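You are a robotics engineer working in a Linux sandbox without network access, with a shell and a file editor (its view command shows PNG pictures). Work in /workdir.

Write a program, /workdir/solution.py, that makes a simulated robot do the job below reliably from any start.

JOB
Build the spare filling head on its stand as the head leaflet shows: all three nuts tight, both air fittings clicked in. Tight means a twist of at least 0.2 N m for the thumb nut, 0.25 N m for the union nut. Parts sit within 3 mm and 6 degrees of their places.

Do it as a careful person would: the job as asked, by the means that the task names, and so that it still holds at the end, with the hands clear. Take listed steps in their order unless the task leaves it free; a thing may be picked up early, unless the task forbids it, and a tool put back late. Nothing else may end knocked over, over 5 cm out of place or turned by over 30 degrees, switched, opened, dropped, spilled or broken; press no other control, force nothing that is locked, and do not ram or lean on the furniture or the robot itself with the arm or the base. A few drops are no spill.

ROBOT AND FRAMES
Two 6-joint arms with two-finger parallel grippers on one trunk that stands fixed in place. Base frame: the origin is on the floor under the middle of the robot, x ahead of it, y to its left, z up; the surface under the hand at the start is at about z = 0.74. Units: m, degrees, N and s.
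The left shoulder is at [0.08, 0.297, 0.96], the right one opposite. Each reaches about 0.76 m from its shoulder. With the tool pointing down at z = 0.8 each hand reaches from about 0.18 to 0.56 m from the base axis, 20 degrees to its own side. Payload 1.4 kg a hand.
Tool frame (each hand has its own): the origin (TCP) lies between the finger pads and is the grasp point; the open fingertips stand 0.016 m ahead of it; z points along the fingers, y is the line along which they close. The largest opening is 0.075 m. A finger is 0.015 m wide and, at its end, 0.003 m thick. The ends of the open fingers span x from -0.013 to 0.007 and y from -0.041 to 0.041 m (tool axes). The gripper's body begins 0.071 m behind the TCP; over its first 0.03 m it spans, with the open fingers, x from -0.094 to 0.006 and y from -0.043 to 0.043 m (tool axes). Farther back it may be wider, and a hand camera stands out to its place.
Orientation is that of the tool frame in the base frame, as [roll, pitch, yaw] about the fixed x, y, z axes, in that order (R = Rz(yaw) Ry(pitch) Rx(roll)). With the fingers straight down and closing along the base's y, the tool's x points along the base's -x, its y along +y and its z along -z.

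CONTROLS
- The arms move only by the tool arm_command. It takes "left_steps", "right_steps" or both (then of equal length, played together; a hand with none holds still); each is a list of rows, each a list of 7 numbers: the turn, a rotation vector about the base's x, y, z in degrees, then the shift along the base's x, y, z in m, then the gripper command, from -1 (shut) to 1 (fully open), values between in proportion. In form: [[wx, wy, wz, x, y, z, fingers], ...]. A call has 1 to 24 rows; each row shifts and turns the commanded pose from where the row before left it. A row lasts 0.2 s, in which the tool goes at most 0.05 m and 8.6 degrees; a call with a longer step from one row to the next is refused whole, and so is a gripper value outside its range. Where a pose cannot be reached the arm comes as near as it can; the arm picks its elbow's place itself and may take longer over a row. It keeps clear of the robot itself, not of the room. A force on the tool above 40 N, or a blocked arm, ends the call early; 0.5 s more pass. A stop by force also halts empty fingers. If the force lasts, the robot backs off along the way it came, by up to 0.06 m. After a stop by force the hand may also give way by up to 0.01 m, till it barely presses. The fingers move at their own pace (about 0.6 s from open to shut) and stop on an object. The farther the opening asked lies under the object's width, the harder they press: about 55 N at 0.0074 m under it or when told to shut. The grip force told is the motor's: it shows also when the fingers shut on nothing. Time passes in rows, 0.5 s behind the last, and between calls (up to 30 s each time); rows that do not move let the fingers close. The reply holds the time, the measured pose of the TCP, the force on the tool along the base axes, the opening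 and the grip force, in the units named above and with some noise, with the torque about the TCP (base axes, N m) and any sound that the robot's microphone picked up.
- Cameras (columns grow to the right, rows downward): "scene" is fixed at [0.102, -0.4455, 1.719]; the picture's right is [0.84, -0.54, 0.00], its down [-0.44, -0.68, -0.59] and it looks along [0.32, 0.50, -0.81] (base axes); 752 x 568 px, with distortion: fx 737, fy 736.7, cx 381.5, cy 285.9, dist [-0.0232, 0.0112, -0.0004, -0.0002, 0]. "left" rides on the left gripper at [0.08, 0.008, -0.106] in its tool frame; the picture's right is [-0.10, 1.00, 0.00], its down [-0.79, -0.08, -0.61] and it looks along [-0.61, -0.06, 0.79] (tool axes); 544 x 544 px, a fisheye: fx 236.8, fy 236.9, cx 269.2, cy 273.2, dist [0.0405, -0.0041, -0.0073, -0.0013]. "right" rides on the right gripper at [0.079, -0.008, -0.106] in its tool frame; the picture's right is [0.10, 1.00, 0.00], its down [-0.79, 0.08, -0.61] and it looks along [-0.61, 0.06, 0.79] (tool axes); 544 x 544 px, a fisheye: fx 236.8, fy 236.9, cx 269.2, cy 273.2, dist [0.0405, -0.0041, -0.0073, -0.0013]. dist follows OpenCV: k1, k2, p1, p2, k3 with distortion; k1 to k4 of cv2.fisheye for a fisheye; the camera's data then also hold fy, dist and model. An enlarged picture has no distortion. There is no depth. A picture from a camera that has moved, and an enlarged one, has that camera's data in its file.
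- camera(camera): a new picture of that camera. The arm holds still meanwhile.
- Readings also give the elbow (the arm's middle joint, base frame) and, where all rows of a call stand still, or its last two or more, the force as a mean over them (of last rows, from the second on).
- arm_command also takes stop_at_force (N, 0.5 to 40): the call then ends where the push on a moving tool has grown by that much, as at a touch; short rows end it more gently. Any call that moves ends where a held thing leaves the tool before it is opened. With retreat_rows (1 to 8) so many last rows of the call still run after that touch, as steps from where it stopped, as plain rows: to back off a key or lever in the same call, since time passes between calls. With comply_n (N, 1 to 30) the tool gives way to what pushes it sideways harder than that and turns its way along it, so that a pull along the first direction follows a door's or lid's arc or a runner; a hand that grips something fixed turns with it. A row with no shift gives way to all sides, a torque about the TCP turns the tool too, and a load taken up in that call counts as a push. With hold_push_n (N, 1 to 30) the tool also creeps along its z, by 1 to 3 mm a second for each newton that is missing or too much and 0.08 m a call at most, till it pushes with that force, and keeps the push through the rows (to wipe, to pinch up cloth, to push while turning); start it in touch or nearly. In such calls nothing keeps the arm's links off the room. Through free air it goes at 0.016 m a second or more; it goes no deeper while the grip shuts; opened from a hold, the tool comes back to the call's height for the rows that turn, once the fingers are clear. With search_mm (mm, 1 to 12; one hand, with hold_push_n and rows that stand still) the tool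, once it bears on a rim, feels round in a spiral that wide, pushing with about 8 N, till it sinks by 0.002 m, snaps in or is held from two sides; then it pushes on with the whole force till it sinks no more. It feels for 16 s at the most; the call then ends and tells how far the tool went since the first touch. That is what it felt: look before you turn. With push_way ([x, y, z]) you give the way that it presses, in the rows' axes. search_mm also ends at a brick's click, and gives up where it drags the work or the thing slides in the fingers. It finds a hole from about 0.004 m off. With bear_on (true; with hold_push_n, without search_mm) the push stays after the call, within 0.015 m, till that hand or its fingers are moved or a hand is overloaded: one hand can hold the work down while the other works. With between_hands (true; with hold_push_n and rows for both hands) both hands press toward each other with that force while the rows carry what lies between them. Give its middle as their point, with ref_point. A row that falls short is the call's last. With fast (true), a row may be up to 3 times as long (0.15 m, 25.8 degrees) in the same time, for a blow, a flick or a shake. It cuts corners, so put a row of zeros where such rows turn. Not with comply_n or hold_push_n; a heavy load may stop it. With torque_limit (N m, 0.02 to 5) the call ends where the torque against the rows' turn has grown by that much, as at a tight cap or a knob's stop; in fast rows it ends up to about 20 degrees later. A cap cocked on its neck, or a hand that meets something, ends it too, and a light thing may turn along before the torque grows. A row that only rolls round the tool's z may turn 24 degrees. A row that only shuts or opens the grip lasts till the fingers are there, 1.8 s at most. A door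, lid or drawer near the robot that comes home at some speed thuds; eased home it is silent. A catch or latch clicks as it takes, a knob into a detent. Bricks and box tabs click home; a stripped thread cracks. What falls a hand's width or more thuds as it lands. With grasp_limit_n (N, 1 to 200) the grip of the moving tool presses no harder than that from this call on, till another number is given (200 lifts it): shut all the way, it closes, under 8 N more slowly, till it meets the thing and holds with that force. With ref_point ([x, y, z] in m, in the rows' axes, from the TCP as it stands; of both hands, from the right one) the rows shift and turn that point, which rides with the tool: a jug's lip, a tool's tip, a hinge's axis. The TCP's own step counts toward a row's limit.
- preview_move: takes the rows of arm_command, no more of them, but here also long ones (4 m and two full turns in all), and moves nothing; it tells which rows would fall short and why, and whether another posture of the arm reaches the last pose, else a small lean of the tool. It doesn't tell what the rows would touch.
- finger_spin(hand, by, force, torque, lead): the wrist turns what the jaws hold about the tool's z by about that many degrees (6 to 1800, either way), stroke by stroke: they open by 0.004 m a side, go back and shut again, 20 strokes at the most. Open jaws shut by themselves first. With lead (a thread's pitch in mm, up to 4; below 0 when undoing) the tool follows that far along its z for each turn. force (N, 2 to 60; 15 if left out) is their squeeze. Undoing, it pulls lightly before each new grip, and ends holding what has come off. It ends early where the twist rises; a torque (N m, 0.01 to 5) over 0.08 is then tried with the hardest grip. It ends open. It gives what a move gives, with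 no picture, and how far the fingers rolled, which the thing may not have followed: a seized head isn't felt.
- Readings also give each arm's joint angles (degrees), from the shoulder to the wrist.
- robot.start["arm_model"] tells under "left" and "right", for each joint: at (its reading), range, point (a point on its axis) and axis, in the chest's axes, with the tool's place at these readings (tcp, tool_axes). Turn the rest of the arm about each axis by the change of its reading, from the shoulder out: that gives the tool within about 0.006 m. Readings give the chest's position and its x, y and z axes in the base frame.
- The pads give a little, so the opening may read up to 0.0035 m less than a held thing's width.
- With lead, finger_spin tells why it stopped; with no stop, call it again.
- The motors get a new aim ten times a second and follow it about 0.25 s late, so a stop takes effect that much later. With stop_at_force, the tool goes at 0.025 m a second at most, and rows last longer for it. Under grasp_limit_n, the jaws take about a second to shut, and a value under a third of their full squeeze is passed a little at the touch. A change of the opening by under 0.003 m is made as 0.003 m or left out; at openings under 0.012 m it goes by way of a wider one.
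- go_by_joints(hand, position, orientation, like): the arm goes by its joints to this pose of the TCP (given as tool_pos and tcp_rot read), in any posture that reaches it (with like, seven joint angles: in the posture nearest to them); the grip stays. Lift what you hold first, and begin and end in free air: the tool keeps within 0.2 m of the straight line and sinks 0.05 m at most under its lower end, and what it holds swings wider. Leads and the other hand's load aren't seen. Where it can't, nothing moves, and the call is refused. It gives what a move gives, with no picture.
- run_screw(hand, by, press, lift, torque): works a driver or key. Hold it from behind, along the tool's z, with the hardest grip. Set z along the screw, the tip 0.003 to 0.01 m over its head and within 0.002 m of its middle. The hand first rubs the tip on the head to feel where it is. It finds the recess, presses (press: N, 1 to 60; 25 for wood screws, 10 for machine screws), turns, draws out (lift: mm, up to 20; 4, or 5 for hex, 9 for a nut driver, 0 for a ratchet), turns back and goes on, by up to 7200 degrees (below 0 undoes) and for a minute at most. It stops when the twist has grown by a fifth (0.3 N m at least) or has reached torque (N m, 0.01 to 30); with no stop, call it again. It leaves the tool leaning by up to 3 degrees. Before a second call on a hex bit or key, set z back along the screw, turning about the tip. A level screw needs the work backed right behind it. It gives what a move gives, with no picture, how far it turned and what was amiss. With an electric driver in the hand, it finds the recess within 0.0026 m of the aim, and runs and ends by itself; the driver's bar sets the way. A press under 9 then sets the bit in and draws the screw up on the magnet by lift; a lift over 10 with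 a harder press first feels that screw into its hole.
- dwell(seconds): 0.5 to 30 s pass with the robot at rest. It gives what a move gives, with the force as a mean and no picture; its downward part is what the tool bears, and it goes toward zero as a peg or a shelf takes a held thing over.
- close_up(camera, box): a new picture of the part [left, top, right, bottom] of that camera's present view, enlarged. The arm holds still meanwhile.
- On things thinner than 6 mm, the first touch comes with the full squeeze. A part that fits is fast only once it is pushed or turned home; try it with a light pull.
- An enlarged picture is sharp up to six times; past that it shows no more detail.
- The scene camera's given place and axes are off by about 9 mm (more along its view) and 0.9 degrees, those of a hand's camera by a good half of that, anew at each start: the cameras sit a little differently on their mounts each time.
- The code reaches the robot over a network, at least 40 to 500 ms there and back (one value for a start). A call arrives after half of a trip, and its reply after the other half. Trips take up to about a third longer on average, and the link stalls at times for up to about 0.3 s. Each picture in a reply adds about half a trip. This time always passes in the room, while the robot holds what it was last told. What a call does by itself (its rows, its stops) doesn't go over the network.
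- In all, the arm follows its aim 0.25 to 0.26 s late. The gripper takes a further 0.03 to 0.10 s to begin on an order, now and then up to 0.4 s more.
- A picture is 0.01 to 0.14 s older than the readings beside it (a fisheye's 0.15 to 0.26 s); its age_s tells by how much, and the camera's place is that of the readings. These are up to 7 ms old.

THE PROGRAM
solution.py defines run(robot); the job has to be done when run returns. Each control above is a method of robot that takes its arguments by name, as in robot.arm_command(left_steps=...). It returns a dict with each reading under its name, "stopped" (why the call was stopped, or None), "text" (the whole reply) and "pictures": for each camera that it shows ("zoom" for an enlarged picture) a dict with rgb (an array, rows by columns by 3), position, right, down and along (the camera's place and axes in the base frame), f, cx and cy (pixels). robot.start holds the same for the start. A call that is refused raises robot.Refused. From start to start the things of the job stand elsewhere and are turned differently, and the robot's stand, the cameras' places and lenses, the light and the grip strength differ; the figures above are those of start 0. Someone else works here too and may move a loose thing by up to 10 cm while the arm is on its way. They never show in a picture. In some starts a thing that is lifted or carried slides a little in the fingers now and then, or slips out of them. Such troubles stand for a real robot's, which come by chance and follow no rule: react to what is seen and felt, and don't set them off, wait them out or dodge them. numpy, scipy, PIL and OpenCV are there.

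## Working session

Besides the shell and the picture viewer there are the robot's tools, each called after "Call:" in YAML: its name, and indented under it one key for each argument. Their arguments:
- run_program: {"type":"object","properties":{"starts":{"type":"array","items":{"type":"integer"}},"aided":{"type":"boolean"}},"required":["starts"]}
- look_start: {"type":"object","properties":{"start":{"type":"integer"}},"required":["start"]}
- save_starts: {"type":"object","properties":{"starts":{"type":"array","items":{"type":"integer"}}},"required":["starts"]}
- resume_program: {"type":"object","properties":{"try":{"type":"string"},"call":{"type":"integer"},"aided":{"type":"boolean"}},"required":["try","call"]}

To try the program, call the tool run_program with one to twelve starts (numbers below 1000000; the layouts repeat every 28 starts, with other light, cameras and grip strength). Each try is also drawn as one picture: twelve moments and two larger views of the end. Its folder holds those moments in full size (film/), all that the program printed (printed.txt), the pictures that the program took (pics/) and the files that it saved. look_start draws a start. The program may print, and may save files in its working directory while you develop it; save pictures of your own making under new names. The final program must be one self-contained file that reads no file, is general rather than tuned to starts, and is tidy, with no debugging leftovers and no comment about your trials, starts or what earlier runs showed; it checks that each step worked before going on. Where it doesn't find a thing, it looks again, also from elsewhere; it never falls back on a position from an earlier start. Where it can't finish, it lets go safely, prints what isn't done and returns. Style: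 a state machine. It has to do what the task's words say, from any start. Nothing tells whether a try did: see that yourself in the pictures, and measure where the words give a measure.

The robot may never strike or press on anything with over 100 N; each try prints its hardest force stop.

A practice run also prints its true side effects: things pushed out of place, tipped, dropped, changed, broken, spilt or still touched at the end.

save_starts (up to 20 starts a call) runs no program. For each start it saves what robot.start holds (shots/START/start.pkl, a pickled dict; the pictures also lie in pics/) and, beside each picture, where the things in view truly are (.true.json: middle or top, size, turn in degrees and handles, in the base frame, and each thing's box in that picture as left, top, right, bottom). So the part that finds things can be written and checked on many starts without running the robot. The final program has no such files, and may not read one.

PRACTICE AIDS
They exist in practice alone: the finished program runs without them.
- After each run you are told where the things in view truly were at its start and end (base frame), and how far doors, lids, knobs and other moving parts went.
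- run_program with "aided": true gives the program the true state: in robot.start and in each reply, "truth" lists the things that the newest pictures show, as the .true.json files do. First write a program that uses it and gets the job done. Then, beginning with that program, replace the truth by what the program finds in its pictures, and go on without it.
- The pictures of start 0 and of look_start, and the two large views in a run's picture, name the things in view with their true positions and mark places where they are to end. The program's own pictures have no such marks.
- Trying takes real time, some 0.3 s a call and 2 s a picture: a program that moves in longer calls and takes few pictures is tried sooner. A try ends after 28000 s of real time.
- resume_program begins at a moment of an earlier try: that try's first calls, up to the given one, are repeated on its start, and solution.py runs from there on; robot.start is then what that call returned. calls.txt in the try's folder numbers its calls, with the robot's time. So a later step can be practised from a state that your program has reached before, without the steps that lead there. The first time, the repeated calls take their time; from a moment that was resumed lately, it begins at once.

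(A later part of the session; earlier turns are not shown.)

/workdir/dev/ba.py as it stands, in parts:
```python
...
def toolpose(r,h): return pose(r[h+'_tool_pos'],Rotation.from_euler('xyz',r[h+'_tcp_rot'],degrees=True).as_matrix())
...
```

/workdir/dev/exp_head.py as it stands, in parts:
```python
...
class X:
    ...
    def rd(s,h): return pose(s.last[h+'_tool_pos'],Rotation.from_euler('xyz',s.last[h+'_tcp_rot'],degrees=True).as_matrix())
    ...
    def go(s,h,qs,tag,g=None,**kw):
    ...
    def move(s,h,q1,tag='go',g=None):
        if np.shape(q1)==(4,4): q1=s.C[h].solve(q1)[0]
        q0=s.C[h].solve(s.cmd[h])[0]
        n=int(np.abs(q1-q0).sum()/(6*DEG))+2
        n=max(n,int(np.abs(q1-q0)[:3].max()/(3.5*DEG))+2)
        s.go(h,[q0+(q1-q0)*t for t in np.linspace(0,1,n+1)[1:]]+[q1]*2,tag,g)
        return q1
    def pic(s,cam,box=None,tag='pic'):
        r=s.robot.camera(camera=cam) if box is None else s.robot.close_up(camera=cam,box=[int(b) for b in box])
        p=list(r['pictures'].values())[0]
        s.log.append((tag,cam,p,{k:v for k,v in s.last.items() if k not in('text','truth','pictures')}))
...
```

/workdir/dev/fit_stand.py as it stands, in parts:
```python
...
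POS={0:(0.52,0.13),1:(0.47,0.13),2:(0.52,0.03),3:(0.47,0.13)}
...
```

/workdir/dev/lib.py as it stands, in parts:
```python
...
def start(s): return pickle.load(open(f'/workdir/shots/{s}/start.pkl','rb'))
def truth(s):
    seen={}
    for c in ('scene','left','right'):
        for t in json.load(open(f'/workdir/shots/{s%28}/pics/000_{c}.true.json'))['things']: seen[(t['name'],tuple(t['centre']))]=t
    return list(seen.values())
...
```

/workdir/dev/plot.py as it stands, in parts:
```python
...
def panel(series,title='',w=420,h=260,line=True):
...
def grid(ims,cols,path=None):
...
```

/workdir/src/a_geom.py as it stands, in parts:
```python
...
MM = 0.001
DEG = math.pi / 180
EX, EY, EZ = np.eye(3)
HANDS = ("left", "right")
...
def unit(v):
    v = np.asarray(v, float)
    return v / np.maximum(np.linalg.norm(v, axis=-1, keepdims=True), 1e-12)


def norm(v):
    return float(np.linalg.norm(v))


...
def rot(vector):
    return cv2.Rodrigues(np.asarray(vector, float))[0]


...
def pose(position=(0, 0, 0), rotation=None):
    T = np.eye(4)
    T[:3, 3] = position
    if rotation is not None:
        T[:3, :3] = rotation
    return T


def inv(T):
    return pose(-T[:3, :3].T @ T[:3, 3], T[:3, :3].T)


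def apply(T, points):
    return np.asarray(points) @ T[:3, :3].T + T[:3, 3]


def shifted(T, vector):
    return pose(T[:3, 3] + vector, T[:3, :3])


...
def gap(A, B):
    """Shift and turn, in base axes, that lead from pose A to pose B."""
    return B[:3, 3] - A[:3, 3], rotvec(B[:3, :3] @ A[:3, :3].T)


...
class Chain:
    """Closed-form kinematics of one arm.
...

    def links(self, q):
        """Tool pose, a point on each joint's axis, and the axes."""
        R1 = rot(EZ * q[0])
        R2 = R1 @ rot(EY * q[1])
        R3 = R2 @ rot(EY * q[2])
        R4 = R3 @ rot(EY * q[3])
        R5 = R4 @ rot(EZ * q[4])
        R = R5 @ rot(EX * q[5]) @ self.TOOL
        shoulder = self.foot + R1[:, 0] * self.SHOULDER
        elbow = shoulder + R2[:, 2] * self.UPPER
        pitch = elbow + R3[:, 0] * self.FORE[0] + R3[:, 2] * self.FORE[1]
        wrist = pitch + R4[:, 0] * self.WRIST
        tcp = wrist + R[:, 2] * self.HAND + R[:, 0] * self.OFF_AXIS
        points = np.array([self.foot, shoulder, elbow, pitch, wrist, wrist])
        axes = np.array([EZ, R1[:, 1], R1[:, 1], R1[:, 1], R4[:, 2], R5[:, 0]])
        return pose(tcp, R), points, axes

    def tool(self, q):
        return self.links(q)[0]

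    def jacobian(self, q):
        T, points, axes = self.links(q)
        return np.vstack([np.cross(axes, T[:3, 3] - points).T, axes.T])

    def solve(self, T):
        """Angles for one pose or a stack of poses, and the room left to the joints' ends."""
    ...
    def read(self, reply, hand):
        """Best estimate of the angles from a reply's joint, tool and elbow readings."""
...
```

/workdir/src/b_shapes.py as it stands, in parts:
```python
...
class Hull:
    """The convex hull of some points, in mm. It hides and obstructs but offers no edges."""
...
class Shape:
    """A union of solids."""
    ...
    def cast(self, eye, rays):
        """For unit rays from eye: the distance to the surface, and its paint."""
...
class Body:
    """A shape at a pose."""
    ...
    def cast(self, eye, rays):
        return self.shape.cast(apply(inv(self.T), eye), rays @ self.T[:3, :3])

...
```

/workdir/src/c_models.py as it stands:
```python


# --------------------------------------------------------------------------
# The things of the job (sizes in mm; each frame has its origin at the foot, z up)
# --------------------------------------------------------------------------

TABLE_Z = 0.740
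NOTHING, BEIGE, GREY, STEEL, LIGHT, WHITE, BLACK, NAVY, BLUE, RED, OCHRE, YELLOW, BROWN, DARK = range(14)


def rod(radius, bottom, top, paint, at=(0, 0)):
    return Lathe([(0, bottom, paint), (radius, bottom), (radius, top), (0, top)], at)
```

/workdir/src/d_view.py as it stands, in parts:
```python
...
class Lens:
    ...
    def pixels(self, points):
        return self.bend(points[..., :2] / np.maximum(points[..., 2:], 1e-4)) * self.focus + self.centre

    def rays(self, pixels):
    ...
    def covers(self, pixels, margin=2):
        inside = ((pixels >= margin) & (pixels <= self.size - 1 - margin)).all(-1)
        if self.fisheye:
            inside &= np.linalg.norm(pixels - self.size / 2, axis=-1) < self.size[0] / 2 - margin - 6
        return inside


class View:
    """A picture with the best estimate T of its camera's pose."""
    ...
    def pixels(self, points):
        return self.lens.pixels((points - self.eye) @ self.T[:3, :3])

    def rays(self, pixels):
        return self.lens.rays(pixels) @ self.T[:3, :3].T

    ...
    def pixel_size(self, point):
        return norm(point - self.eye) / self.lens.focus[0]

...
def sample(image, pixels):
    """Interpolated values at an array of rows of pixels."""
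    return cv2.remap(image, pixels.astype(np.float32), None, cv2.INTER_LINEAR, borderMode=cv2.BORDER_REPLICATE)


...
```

```bash
cd /workdir; cat > dev/t.py <<'E'
from ba import *
from scipy.optimize import least_squares
P,F,S=pickle.load(open('dev/cal.pkl','rb'))
st=start(0); C={h:Chain(st,h) for h in HANDS}
def torques(c,q):
    T,p,a=c.links(q)
    ms=[(1.3,(p[1]+p[2])/2,2),(1.0,(p[2]+p[3])/2,3),(0.45,p[4],4),(0.4,p[4]+a[5]*0.03,5),(0.6,apply(T,[-0.044,0,-0.09]),6),(0.12,apply(T,[0.06,0,-0.11]),6)]
    tau=np.zeros(6)
    for m,x,n in ms: tau[:n]+=(np.cross(x-p,[0,0,-9.81*m])*a).sum(1)[:n]
    return tau
ims=[]
for s in range(4):
  for h in HANDS:
    D=[(C[h].read(r,h),told,T) for (s2,h2,r,told,T) in F if (s2,h2)==(s,h)]
    mount=inv(C[h].tool(D[0][0]))@D[0][1]
    tau=np.array([torques(C[h],d[0]) for d in D])
    def dq(x,i): return x[:6]*DEG+np.r_[0,x[15:20]]*DEG*tau[i]
    def res(x,raw=False):
        R=[]
        for i,(q,told,T) in enumerate(D):
            M=shifted(C[h].tool(q+dq(x,i))@mount@pose(x[6:9]*MM,rot(x[9:12]*DEG)),x[12:15]*MM)
            d,w=gap(M@inv(mount),T@inv(mount)); R.append(np.r_[d/MM,w/DEG*4])
        if raw: return np.array(R)
        return np.r_[np.ravel(R),x[:6]/4,x[6:9]/5,x[9:12]/0.7,x[12:15]/[5,5,.5],x[15:20]/[1,1,5,5,5]]
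    x=least_squares(res,np.zeros(20),loss='soft_l1').x; R=res(x,True)
    print(s,h,len(D),'off',x[:6],'mnt',x[6:9],x[9:12],'W',x[12:15],'k',x[15:20]); print('     rms',R.std(0)/[1,1,1,4,4,4],'med',np.median(abs(R),0)/[1,1,1,4,4,4])
    if h=='left':
        E=[]
        for i,(q,told,T) in enumerate(D):
            Tr=shifted(T,-x[12:15]*MM)@inv(mount@pose(x[6:9]*MM,rot(x[9:12]*DEG))); E.append((C[h].solve(Tr)[0]-q)/DEG)
        E=np.array(E); Q=np.array([d[0] for d in D])/DEG
        for j in range(6): ims.append(panel([(tau[:,j] if j else Q[:,0],E[:,j])],f's{s} j{j} vs tau',300,200,False))
grid(ims,6,'dev/p.png')
E
python dev/t.py
```

```text
0 left 30 off [ 0.69 -0.18 -1.33 -2.78 -2.49  1.82] mnt [-0.06 -0.36  2.89] [ 0.01 -0.07  0.02] W [-8.89 11.6   0.07] k [ 0.04  0.17 -0.08  0.09  0.01]
     rms [1.18 1.11 1.37 0.23 0.25 0.15] med [0.58 0.56 0.79 0.15 0.12 0.11]
0 right 16 off [-0.39 -1.1  -0.64  0.54  0.38  1.11] mnt [-1.35  0.93 -4.69] [-0.5   0.31  0.38] W [6.66 9.6  0.03] k [ 0.07  0.16  0.1   1.7  -0.48]
     rms [1.51 3.29 2.92 0.28 0.36 0.29] med [0.88 1.62 2.11 0.23 0.22 0.24]
1 left 30 off [-0.61  0.21 -1.21 -1.1   2.03 -2.83] mnt [ 2.95  0.58 -6.82] [-0.66  0.09 -0.16] W [0.72 8.86 0.14] k [ 0.03  0.17 -0.18 -0.63 -0.94]
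     rms [1.86 2.03 1.75 0.41 0.33 0.12] med [1.04 0.94 1.11 0.17 0.13 0.08]
1 right 16 off [-0.64 -0.95 -2.71 -2.7   1.15 -5.46] mnt [  3.61  -0.06 -10.6 ] [0.02 0.65 0.09] W [-5.68 11.25  0.04] k [ 0.07  0.59 -0.26 -0.85 -0.44]
     rms [2.8  3.45 4.09 0.41 0.47 0.19] med [0.91 1.72 1.39 0.17 0.13 0.1 ]
2 left 30 off [-0.63 -0.32 -2.67 -2.38  1.42 -3.29] mnt [0.46 4.86 1.05] [-0.02  0.69  0.29] W [-9.75 12.44  0.1 ] k [ 0.05  0.38 -0.26  0.28  1.5 ]
     rms [0.73 1.22 0.68 0.19 0.14 0.12] med [0.48 0.72 0.43 0.08 0.07 0.1 ]
2 right 16 off [-0.46 -0.83 -3.24 -1.93  1.16  0.54] mnt [-9.86 -0.09 -1.94] [-0.52 -0.05  0.23] W [-7.38  8.48  0.32] k [ 0.09  0.49 -0.03  0.72 -1.83]
     rms [1.48 0.95 0.82 0.19 0.23 0.11] med [0.66 0.76 0.68 0.16 0.17 0.08]
3 left 30 off [-0.14  0.96 -0.52  2.63  0.52  0.97] mnt [ 2.75  5.21 -0.25] [0.02 0.47 0.23] W [13.3   8.98  0.05] k [-0.01  0.01  0.56 -0.84 -0.37]
     rms [1.84 3.82 1.89 0.79 0.5  0.44] med [0.8  0.7  1.2  0.14 0.16 0.12]
3 right 16 off [-0.18 -0.06 -3.47 -0.79  1.71 -1.35] mnt [-0.54 -0.35 -1.65] [-0.49  0.23  0.16] W [2.89 5.6  0.08] k [ 0.02  0.68 -0.42 -0.66 -3.67]
     rms [1.24 1.5  2.03 0.36 0.21 0.16] med [0.91 0.42 0.66 0.24 0.16 0.12]
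```

View /workdir/dev/p.png

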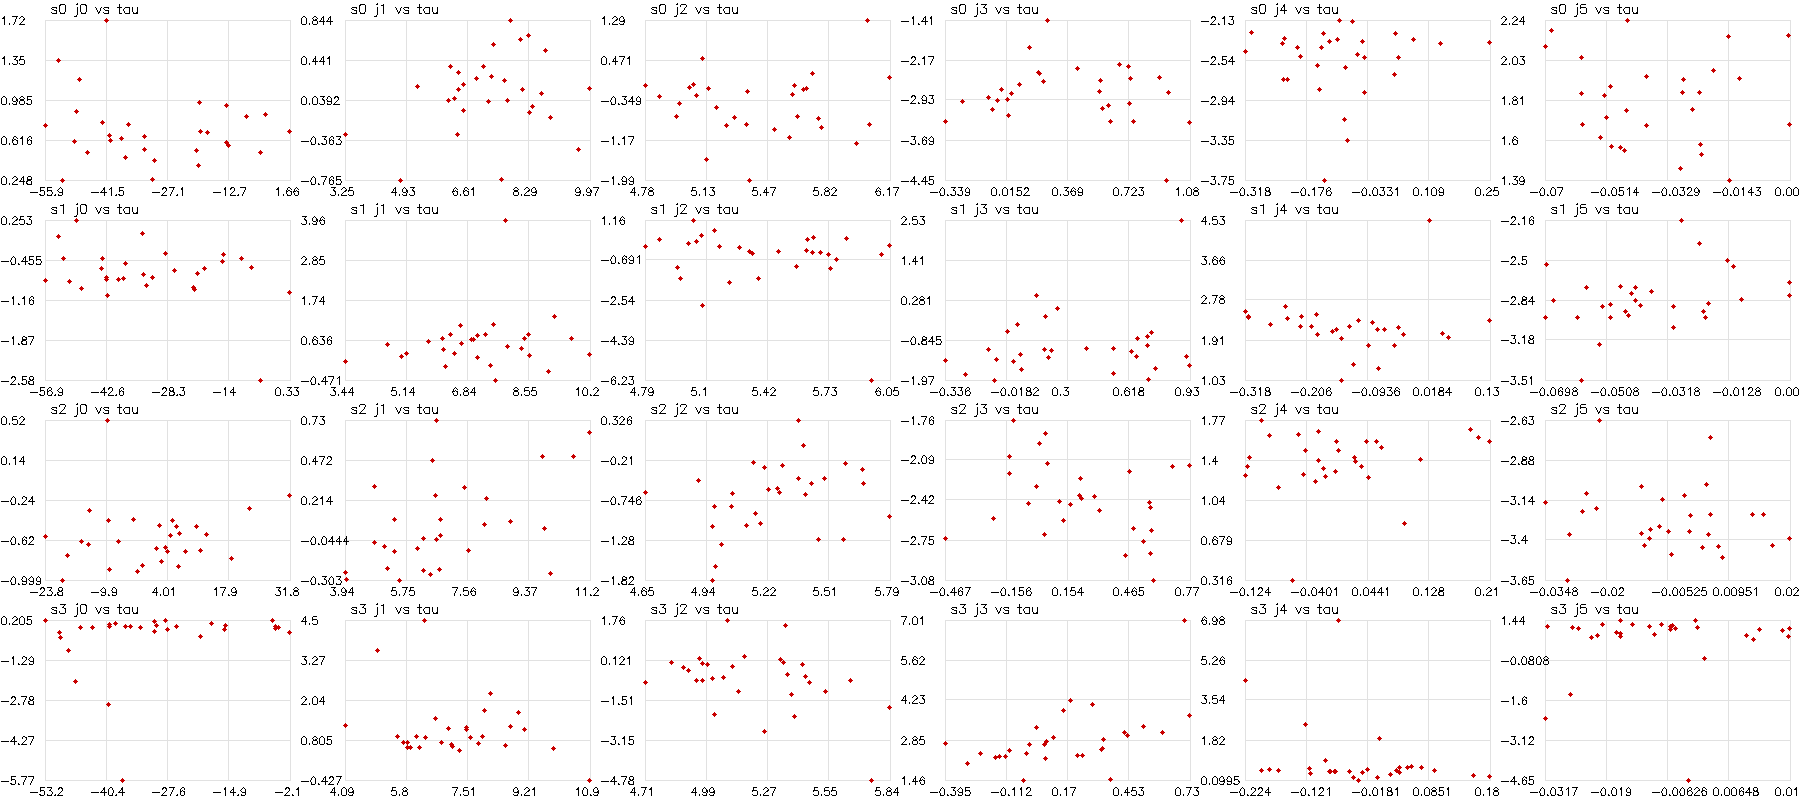

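```bash
cd /workdir
cat > dev/t.py <<'E'
from ba import *
ims=[]
log=pickle.load(open('runs/006_start0/log.pkl','rb'))
for l in log:
    if l[0]=='fing' and isinstance(l[2],dict):
        print(l[1],l[3][l[1]+'_opening'],l[2]['f'],l[2]['cx'],l[2]['cy']); ims.append(l[2]['rgb'])
grid(ims[:6],3,'dev/p.png')
E
python dev/t.py
```

```text
left 0.0749 236.8 269.2 273.2
left 0.05 236.8 269.2 273.2
left 0.0248 236.8 269.2 273.2
left 0.0 236.8 269.2 273.2
left 0.0749 236.8 269.2 273.2
right 0.0749 236.8 269.2 273.2
right 0.05 236.8 269.2 273.2
right 0.0248 236.8 269.2 273.2
right 0.0 236.8 269.2 273.2
right 0.0749 236.8 269.2 273.2
```

View /workdir/dev/p.png

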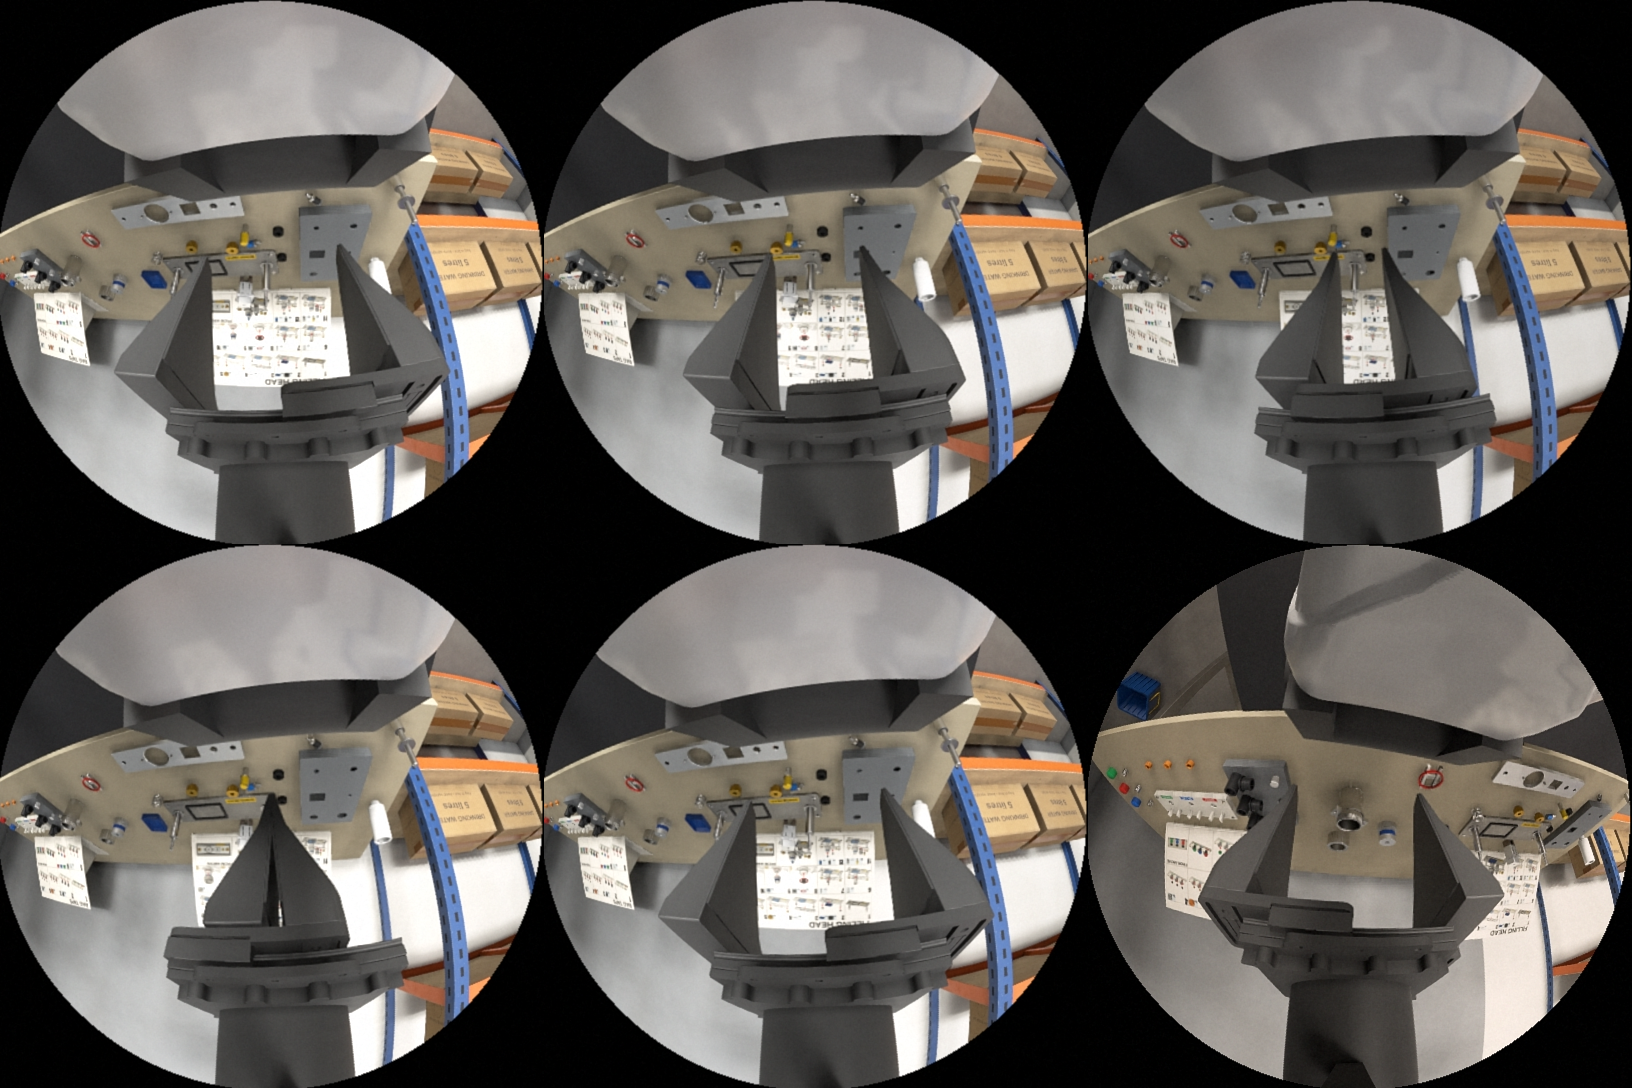

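```bash
cd /workdir; cat src/a_geom.py src/b_shapes.py src/c_models.py src/d_view.py dev/exp_head.py > solution.py; cat >> solution.py <<'E'
def main(x):
    v=View(x.robot.start['pictures']['scene']); rng=np.random.default_rng(0)
    x.move('right',np.array([-50,-20,20,75,0,0])*DEG)
    c=x.C['left']
    for want in ([0,1,0],[0,-1,0],[-1,0,0],[0.7,0.7,0],[0,0.7,0.7]):
        want=unit(want); best=None
        for k in range(8000):
            q=rng.uniform([-50,-25,-35,-40,-85,-110],[-10,20,20,60,85,110])*DEG
            T=c.tool(q); p=T[:3,3]
            if p[2]<1.0 or p[0]>0.52 or p[0]<0.25 or p[1]>0.3 or p[1]<-0.1: continue
            if not v.lens.covers(v.pixels(apply(T,np.array([[0,0,0.02],[0.1,0,-0.1],[-0.044,0,-0.2]]))),20).all(): continue
            s=unit(apply(inv(T),v.eye))@want
            if best is None or s>best[0]: best=(s,q)
        print(want,best[0],best[1]/DEG)
        x.move('left',best[1]); x.go('left',[best[1]]*3,'w')
        T=x.rd('left')
        for pt,r in (([-0.02,0,-0.08],0.15),([-0.02,0,-0.025],0.065)):
            p=apply(T,pt); px=v.pixels(p); h=r/v.pixel_size(p)
            x.pic('scene',[max(0,px[0]-h*1.3),max(0,px[1]-h),min(752,px[0]+h*1.3),min(568,px[1]+h)],'hand')
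E
python - <<'E'
import sys; sys.path[:0]=['/workdir/dev']
from lib import *
for s in range(20):
    o=[]
    for t in truth(s):
        c=np.array(t['centre']); r=min(np.hypot(c[0]-0.06,c[1]-y) for y in (0.3,-0.3))
        if r>0.545: o.append(f"{t['name']} {r:.3f} ({c[0]:.2f},{c[1]:.2f})")
    print(s,'; '.join(o))
c=Chain(start(0),'left'); print(c.low/DEG,c.high/DEG)
E
```

```text
0 union nut 0.563 (0.62,-0.34)
1 drip dish 0.610 (0.67,-0.24)
2 buffer 0.562 (0.60,0.14); valve body 0.548 (0.58,-0.14); valve spring 0.549 (0.59,-0.44)
3 nozzle liner 0.594 (0.65,0.40); valve stem 0.553 (0.57,0.08)
4 air cylinder 0.623 (0.64,-0.07); cap gripper 0.566 (0.50,0.66)
5 drip dish 0.698 (0.76,-0.23); nozzle liner 0.686 (0.72,0.50); blue air fitting 0.578 (0.62,0.44)
6 buffer 0.609 (0.60,0.03); valve body 0.630 (0.69,-0.33); photo eye 0.578 (0.57,-0.03)
7 thumb nut 0.572 (0.55,0.00)
8 union nut 0.555 (0.57,-0.08); blue air fitting 0.592 (0.65,0.37)
9 buffer 0.577 (0.59,-0.07); valve body 0.601 (0.65,-0.42); valve stem 0.564 (0.60,0.15); valve spring 0.548 (0.59,-0.17)
10 valve stem 0.583 (0.57,0.03); cap gripper 0.677 (0.74,0.28); photo eye 0.578 (0.61,0.14)
11 drip dish 0.587 (0.65,-0.25); nozzle liner 0.576 (0.61,0.12); air cylinder 0.552 (0.59,-0.16)
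12 valve spring 0.548 (0.60,-0.24); cap gripper 0.609 (0.65,0.45)
13 drip dish 0.607 (0.65,-0.15); buffer 0.550 (0.60,0.23); valve body 0.549 (0.54,0.03); nozzle liner 0.639 (0.66,0.52)
14 buffer 0.571 (0.58,0.06); valve body 0.574 (0.63,-0.30); nozzle liner 0.558 (0.62,0.27); cap gripper 0.599 (0.58,0.01); union nut 0.635 (0.68,-0.42)
15 drip dish 0.582 (0.64,-0.34); valve spring 0.655 (0.71,-0.24); cap gripper 0.587 (0.58,0.03)
16 buffer 0.661 (0.65,0.01); valve body 0.595 (0.62,-0.10); nozzle liner 0.550 (0.56,0.06)
17 
18 valve stem 0.562 (0.61,0.39)
19 drip dish 0.564 (0.62,-0.38); valve body 0.680 (0.73,-0.21); nozzle liner 0.683 (0.74,0.38); cap gripper 0.591 (0.63,0.16); photo eye 0.590 (0.65,0.37)
[-173.  -88.  -88.  -88.  -88. -118.] [148. 118.  85.  88.  88. 118.]
```

Call:
run_program:
  starts: [0]
  aided: true

```text
start 0: the program ran to its end; ended at 67 s after 27 calls; force stops 0; side effects: none; picture: runs/009_start0/film.png
truly, at the start (base frame, m): drip dish middle [0.557, -0.096, 0.749], turned 171.0 degrees; buffer middle [0.402, 0.273, 0.746], turned -84.0 degrees; buffer middle [0.493, 0.273, 0.746], turned 1.0 degrees; carrier plate middle [0.313, 0.089, 0.748], turned -92.0 degrees; valve body middle [0.429, -0.318, 0.779], turned 57.0 degrees; nozzle liner middle [0.53, 0.497, 0.791], turned -167.0 degrees; valve stem middle [0.285, 0.477, 0.789], turned -171.0 degrees; valve spring middle [0.448, -0.021, 0.753], turned -109.0 degrees; valve gasket middle [0.355, -0.17, 0.75], turned -90.0 degrees; air cylinder middle [0.547, -0.222, 0.764], turned 103.0 degrees; cap gripper middle [0.585, 0.17, 0.78], turned -110.0 degrees; photo eye middle [0.382, 0.212, 0.763], turned -123.0 degrees; thumb nut middle [0.42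, 0.085, 0.75], turned -170.0 degrees; thumb nut middle [0.436, 0.173, 0.75], turned -118.0 degrees; union nut middle [0.621, -0.345, 0.757], turned -31.0 degrees; blue air fitting middle [0.431, 0.22, 0.748], turned -166.0 degrees
truly, at the end (base frame, m): drip dish middle [0.557, -0.096, 0.749], turned 171.0 degrees; buffer middle [0.402, 0.273, 0.746], turned -84.0 degrees; buffer middle [0.493, 0.273, 0.746], turned 1.0 degrees; carrier plate middle [0.313, 0.089, 0.748], turned -92.0 degrees; valve body middle [0.429, -0.318, 0.779], turned 57.0 degrees; nozzle liner middle [0.53, 0.497, 0.791], turned -167.0 degrees; valve stem middle [0.285, 0.477, 0.789], turned -171.0 degrees; valve spring middle [0.448, -0.021, 0.753], turned -109.0 degrees; valve gasket middle [0.355, -0.17, 0.75], turned -90.0 degrees; air cylinder middle [0.547, -0.222, 0.764], turned 103.0 degrees; cap gripper middle [0.585, 0.17, 0.78], turned -110.0 degrees; photo eye middle [0.382, 0.212, 0.763], turned -123.0 degrees; thumb nut middle [0.42, 0.085, 0.75], turned -170.0 degrees; thumb nut middle [0.436, 0.173, 0.75], turned -118.0 degrees; union nut middle [0.621, -0.345, 0.757], turned -31.0 degrees; blue air fitting middle [0.431, 0.22, 0.748], turned -166.0 degrees
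[0. 1. 0.] 0.8821375378695822 [-40.19647431  -2.84836449  15.83314751  18.78400219 -26.86268099
 109.04005331]
[ 0. -1.  0.] 0.9997528786880415 [-43.91832337 -18.75452742  13.40233365  27.46019505  -5.12105755
 -49.63873276]
[-1.  0.  0.] 0.9993428839892473 [-18.49733259  11.74062788   4.65297807  51.84192034 -51.75788411
  81.96620467]
[0.70710678 0.70710678 0.        ] 0.7539589936627972 [ -26.52698635    9.79152461   14.6582131    45.58770396  -50.32526398
 -109.5741357 ]
[0.         0.70710678 0.70710678] 0.9995231856196567 [-37.10075524   7.88204643  -7.43404743  -8.57927462 -75.74365535
  94.55946687]
```

```bash
cd /workdir; cat > dev/t.py <<'E'
from ba import *
log=[l for l in pickle.load(open('runs/009_start0/log.pkl','rb')) if l[0]=='hand']
def rect(l,ax,ay,o,xr,yr,k):
    v=View(l[2]); T=toolpose(l[3],'left')
    a,b=np.meshgrid(np.arange(xr[0],xr[1],1/k),np.arange(yr[0],yr[1],1/k))
    P=(a[...,None]*ax+b[...,None]*ay+o)*MM
    im=sample(v.rgb,v.pixels(apply(T,P))); im=(255*(im/255)**0.6).astype(np.uint8)
    for x in range(xr[0],xr[1],20):
        for y in range(yr[0],yr[1],20): cv2.circle(im,(int((x-xr[0])*k),int((y-yr[0])*k)),1,(255,0,0),-1)
        cv2.putText(im,str(x),(int((x-xr[0])*k)-8,10),0,0.4,(255,0,0))
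    for y in range(yr[0],yr[1],20): cv2.putText(im,str(y),(0,int((y-yr[0])*k)+4),0,0.4,(255,0,0))
    return im
grid([rect(log[2],EX,EZ,-EY*0,(-120,140),(-220,40),3),rect(log[4],EY,EZ,-EX*40,(-120,140),(-220,40),3),(255*(log[8][2]['rgb']/255)**0.6).astype(np.uint8),(255*(log[9][2]['rgb']/255)**0.6).astype(np.uint8)],2,'dev/p.png')
E
python dev/t.py
```

```text
(no output)
```

View /workdir/dev/p.png

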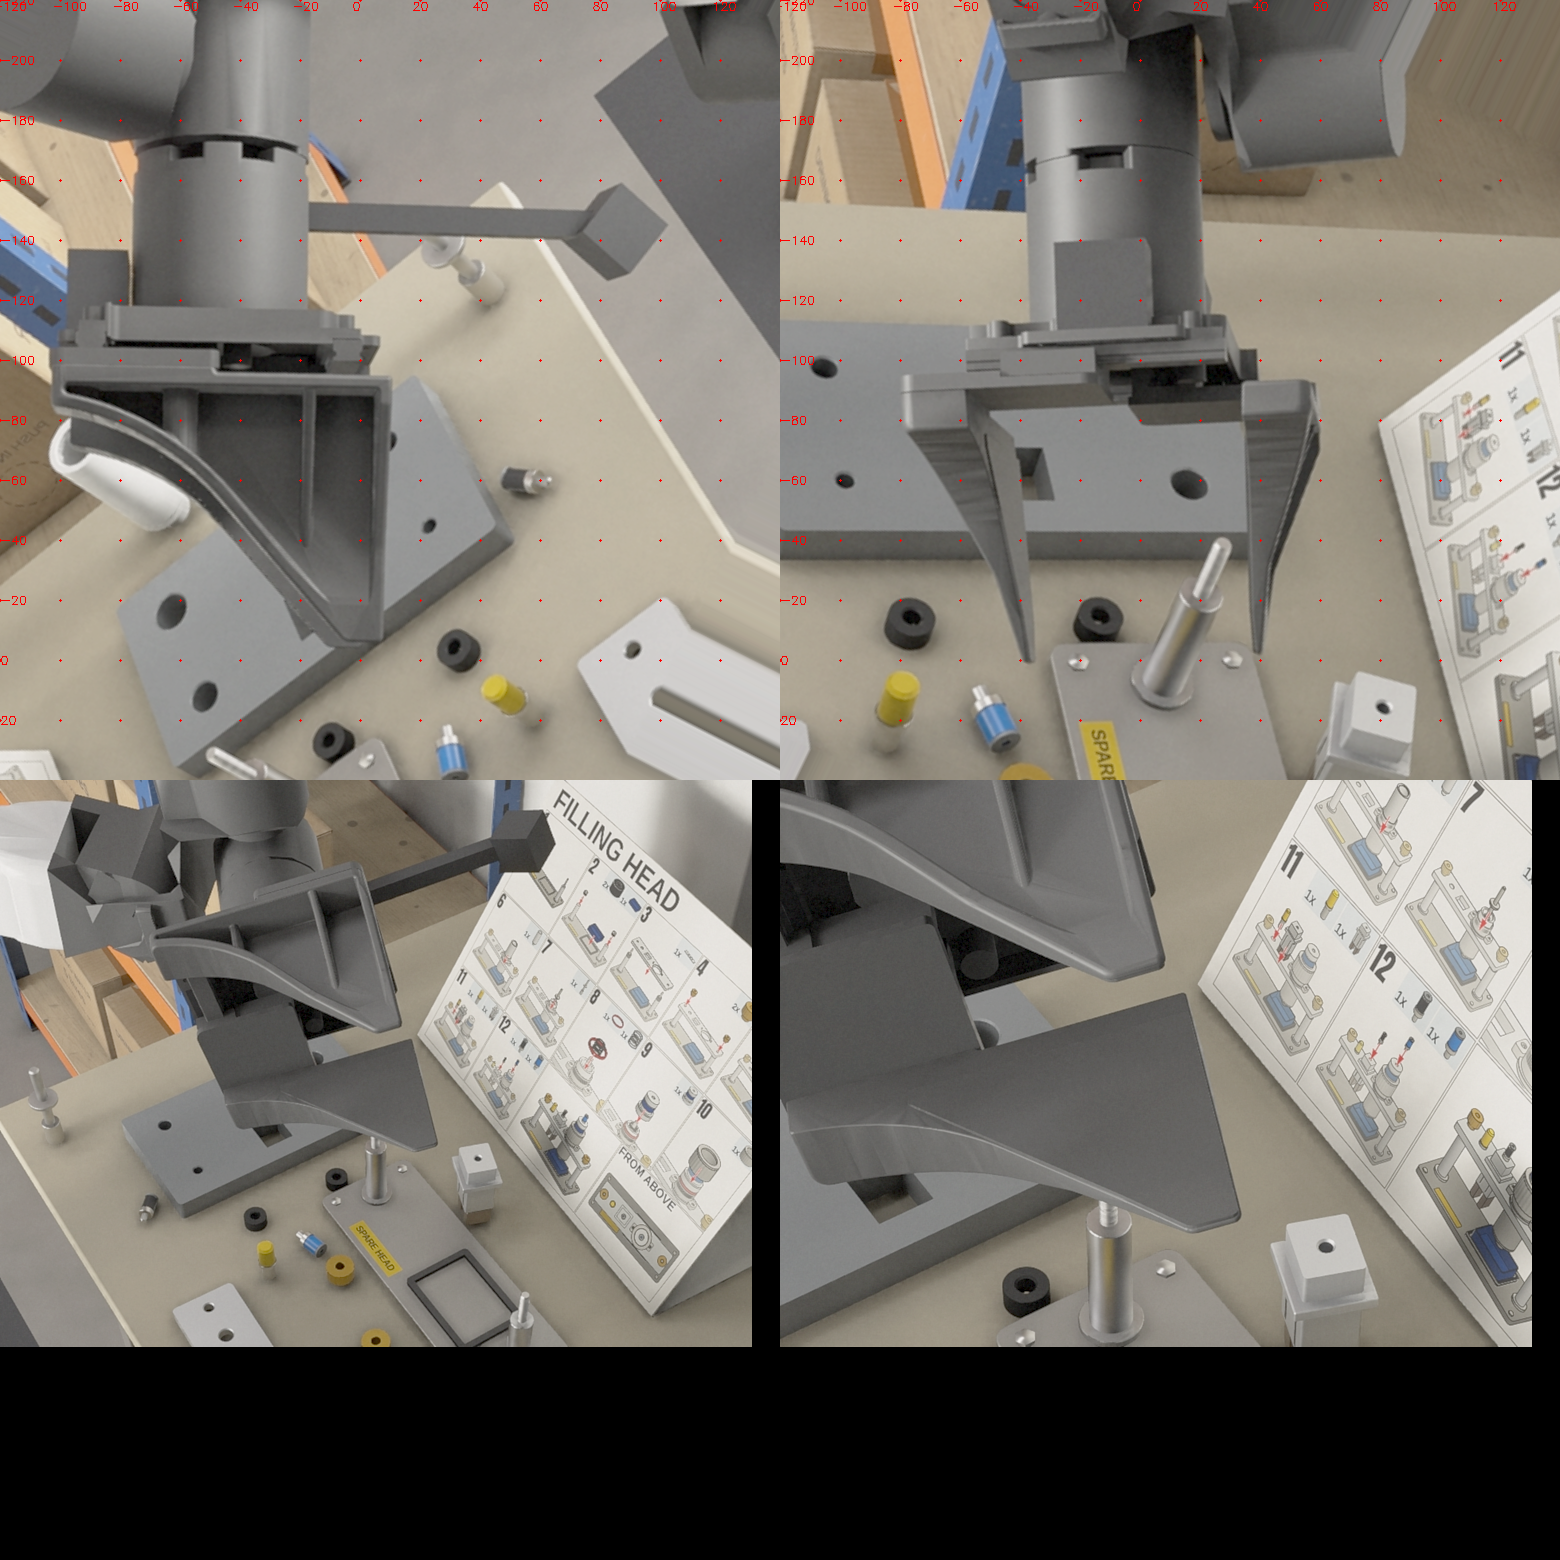

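```bash
cd /workdir
cat > src/c_robot.py <<'E'


# --------------------------------------------------------------------------
# The robot's own shape (tool axes, mm)
# --------------------------------------------------------------------------

def box(xs, ys, zs):
    return list(itertools.product(xs, ys, zs))


def finger_section(z):
    """At height z: the finger's far edge in x, and its thickness."""
    heights = [-72, -58, -44, -28, -8, 13.5, 16]
    return np.interp(z, heights, [-95, -95, -62, -44, -26, -9, -5.5]), np.interp(z, heights, [31, 31, 24, 15, 8, 3.5, 3])


def finger_shape(side):
    def rim(z):
        far, thick = finger_section(z)
        return box((far - 1.2, 7.5), (-0.3 * side, (thick + 1) * side), (z + 1.2 * (z > 15),))
    return Shape(*[Hull(sum(map(rim, heights), []), DARK) for heights in ((16, 13.5, -8), (-8, -36), (-36, -58, -72))])


def finger_points():
    points = []
    for z in (16, 13, 9, 5, 0, -5, -11, -18, -26, -35, -46, -58, -71):
        far, thick = finger_section(z)
        for x in np.linspace(far, 6.5, 2 + int((6.5 - far) / (8 - z / 6))):
            points += [(x, y, z) for y in np.linspace(0, thick, 2 + int(thick / 12))]
    return np.array(points) * MM


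def balls(radius, a, b=None):
    """Rows of a centre and a radius that fill the way from a to b."""
    count = 1 if b is None else 2 + int(norm(np.subtract(a, b)) / radius)
    return np.hstack([np.linspace(a, a if b is None else b, count), np.full((count, 1), radius)]) * MM


FINGERS = {side: finger_shape(side) for side in (1, -1)}
FINGER_POINTS = finger_points()
PALM = Shape(Hull(box((-97, 8), (-47, 47), (-70, -98)), DARK), rod(32, -200, -98, DARK, (-44, 0)))
CAMERA = Shape(Hull(box((-16, 76), (-14, 14), (-116, -132)), DARK), Hull(box((70, 108), (-24, 24), (-102, -140)), DARK))
UPPER_ARM = Shape(Hull(box((-42, 42), (-48, 48), (-45, 305)), LIGHT))
FOREARM = Shape(Hull(box((-35, 35), (-42, 42), (-35, 35)) + box((20, 80), (-42, 42), (25, 95)), DARK),
                Hull(box((60, 282), (-42, 42), (25, 95)), LIGHT))
WRIST = Shape(Hull(box((0, 108), (-40, 40), (-36, 104)), DARK))
HAND_BALLS = np.vstack([balls(14, (x, -34, -84), (x, 34, -84)) for x in (-84, -64, -44, -24, -4)]
                       + [balls(31, (-44, 0, -110), (-44, 0, -185)), balls(18, (-82, 0, -105)),
                          balls(10, (0, 0, -125), (70, 0, -123)), balls(17, (89, -9, -121), (89, 9, -121))])
LINK_BALLS = [balls(48, (0, 0, 60), (0, 0, 264)), balls(42, (40, 0, 55), (245, 0, 60)), balls(38, (74, 0, 0), (74, 0, 72))]


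def arm_bodies(frames, opening, with_camera=True):
    """The bodies of an arm with these link frames, as they hide things in pictures."""
    T = frames[-1]
    fingers = [Body(shape, T @ pose(EY * side * opening / 2)) for side, shape in FINGERS.items()]
    links = [Body(shape, frame) for shape, frame in zip((UPPER_ARM, FOREARM, WRIST, PALM), frames)]
    return fingers + links + [Body(CAMERA, T)] * with_camera
E
python - <<'E'
import re
s=open('/workdir/src/a_geom.py').read()
old=s[s.index("    def links(self, q):"):s.index("    def jacobian(self, q):")]
new='''    def frames(self, q):
        """Poses of the upper arm, the forearm, the wrist and the tool."""
        R1 = rot(EZ * q[0])
        R2 = R1 @ rot(EY * q[1])
        R3 = R2 @ rot(EY * q[2])
        R4 = R3 @ rot(EY * q[3])
        R = R4 @ rot(EZ * q[4]) @ rot(EX * q[5]) @ self.TOOL
        shoulder = self.foot + R1[:, 0] * self.SHOULDER
        elbow = shoulder + R2[:, 2] * self.UPPER
        pitch = elbow + R3[:, 0] * self.FORE[0] + R3[:, 2] * self.FORE[1]
        tcp = pitch + R4[:, 0] * self.WRIST + R[:, 2] * self.HAND + R[:, 0] * self.OFF_AXIS
        return pose(shoulder, R2), pose(elbow, R3), pose(pitch, R4), pose(tcp, R)

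    def tool(self, q):
        return self.frames(q)[-1]

    def links(self, q):
        """Tool pose, a point on each joint's axis, and the axes."""
        upper, fore, wrist, T = self.frames(q)
        middle = apply(wrist, EX * self.WRIST)
        points = np.array([self.foot, upper[:3, 3], fore[:3, 3], wrist[:3, 3], middle, middle])
        return T, points, np.array([EZ, upper[:3, 1], upper[:3, 1], upper[:3, 1], wrist[:3, 2], T[:3, 2]])

'''
open('/workdir/src/a_geom.py','w').write(s.replace(old,new))
E
cat >> dev/lib.py <<'E'
def silhouette(view,bodies,im=None,step=2):
    im=(255*(view.rgb/255)**0.7).astype(np.uint8) if im is None else im
    h,w=view.rgb.shape[:2]; px=np.stack(np.meshgrid(np.arange(0,w,step),np.arange(0,h,step)),-1)
    which=cast(bodies,view.eye,view.rays(px.reshape(-1,2)))[2].reshape(px.shape[:2])
    e=(which!=np.roll(which,1,0))|(which!=np.roll(which,1,1))
    im[px[e][:,1],px[e][:,0]]=(0,255,0); return im
E
cat > dev/t.py <<'E'
from ba import *
st=start(0); C={h:Chain(st,h) for h in HANDS}
ims=[]
for s in (0,1,2,5):
    st=start(s); v=View(st['pictures']['scene'])
    ims.append(silhouette(v,sum([arm_bodies(C[h].frames(C[h].read(st,h)),0.075) for h in HANDS],[])))
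log=[l for l in pickle.load(open('runs/006_start0/log.pkl','rb')) if l[0]=='cal']
for l in (log[0],log[3]):
    h=l[1]; ims.append(silhouette(View(l[2]),arm_bodies(C[h].frames(C[h].read(l[3],h)),0.075,False)))
grid(ims,3,'dev/p.png')
E
python dev/t.py
```

```text
(no output)
```

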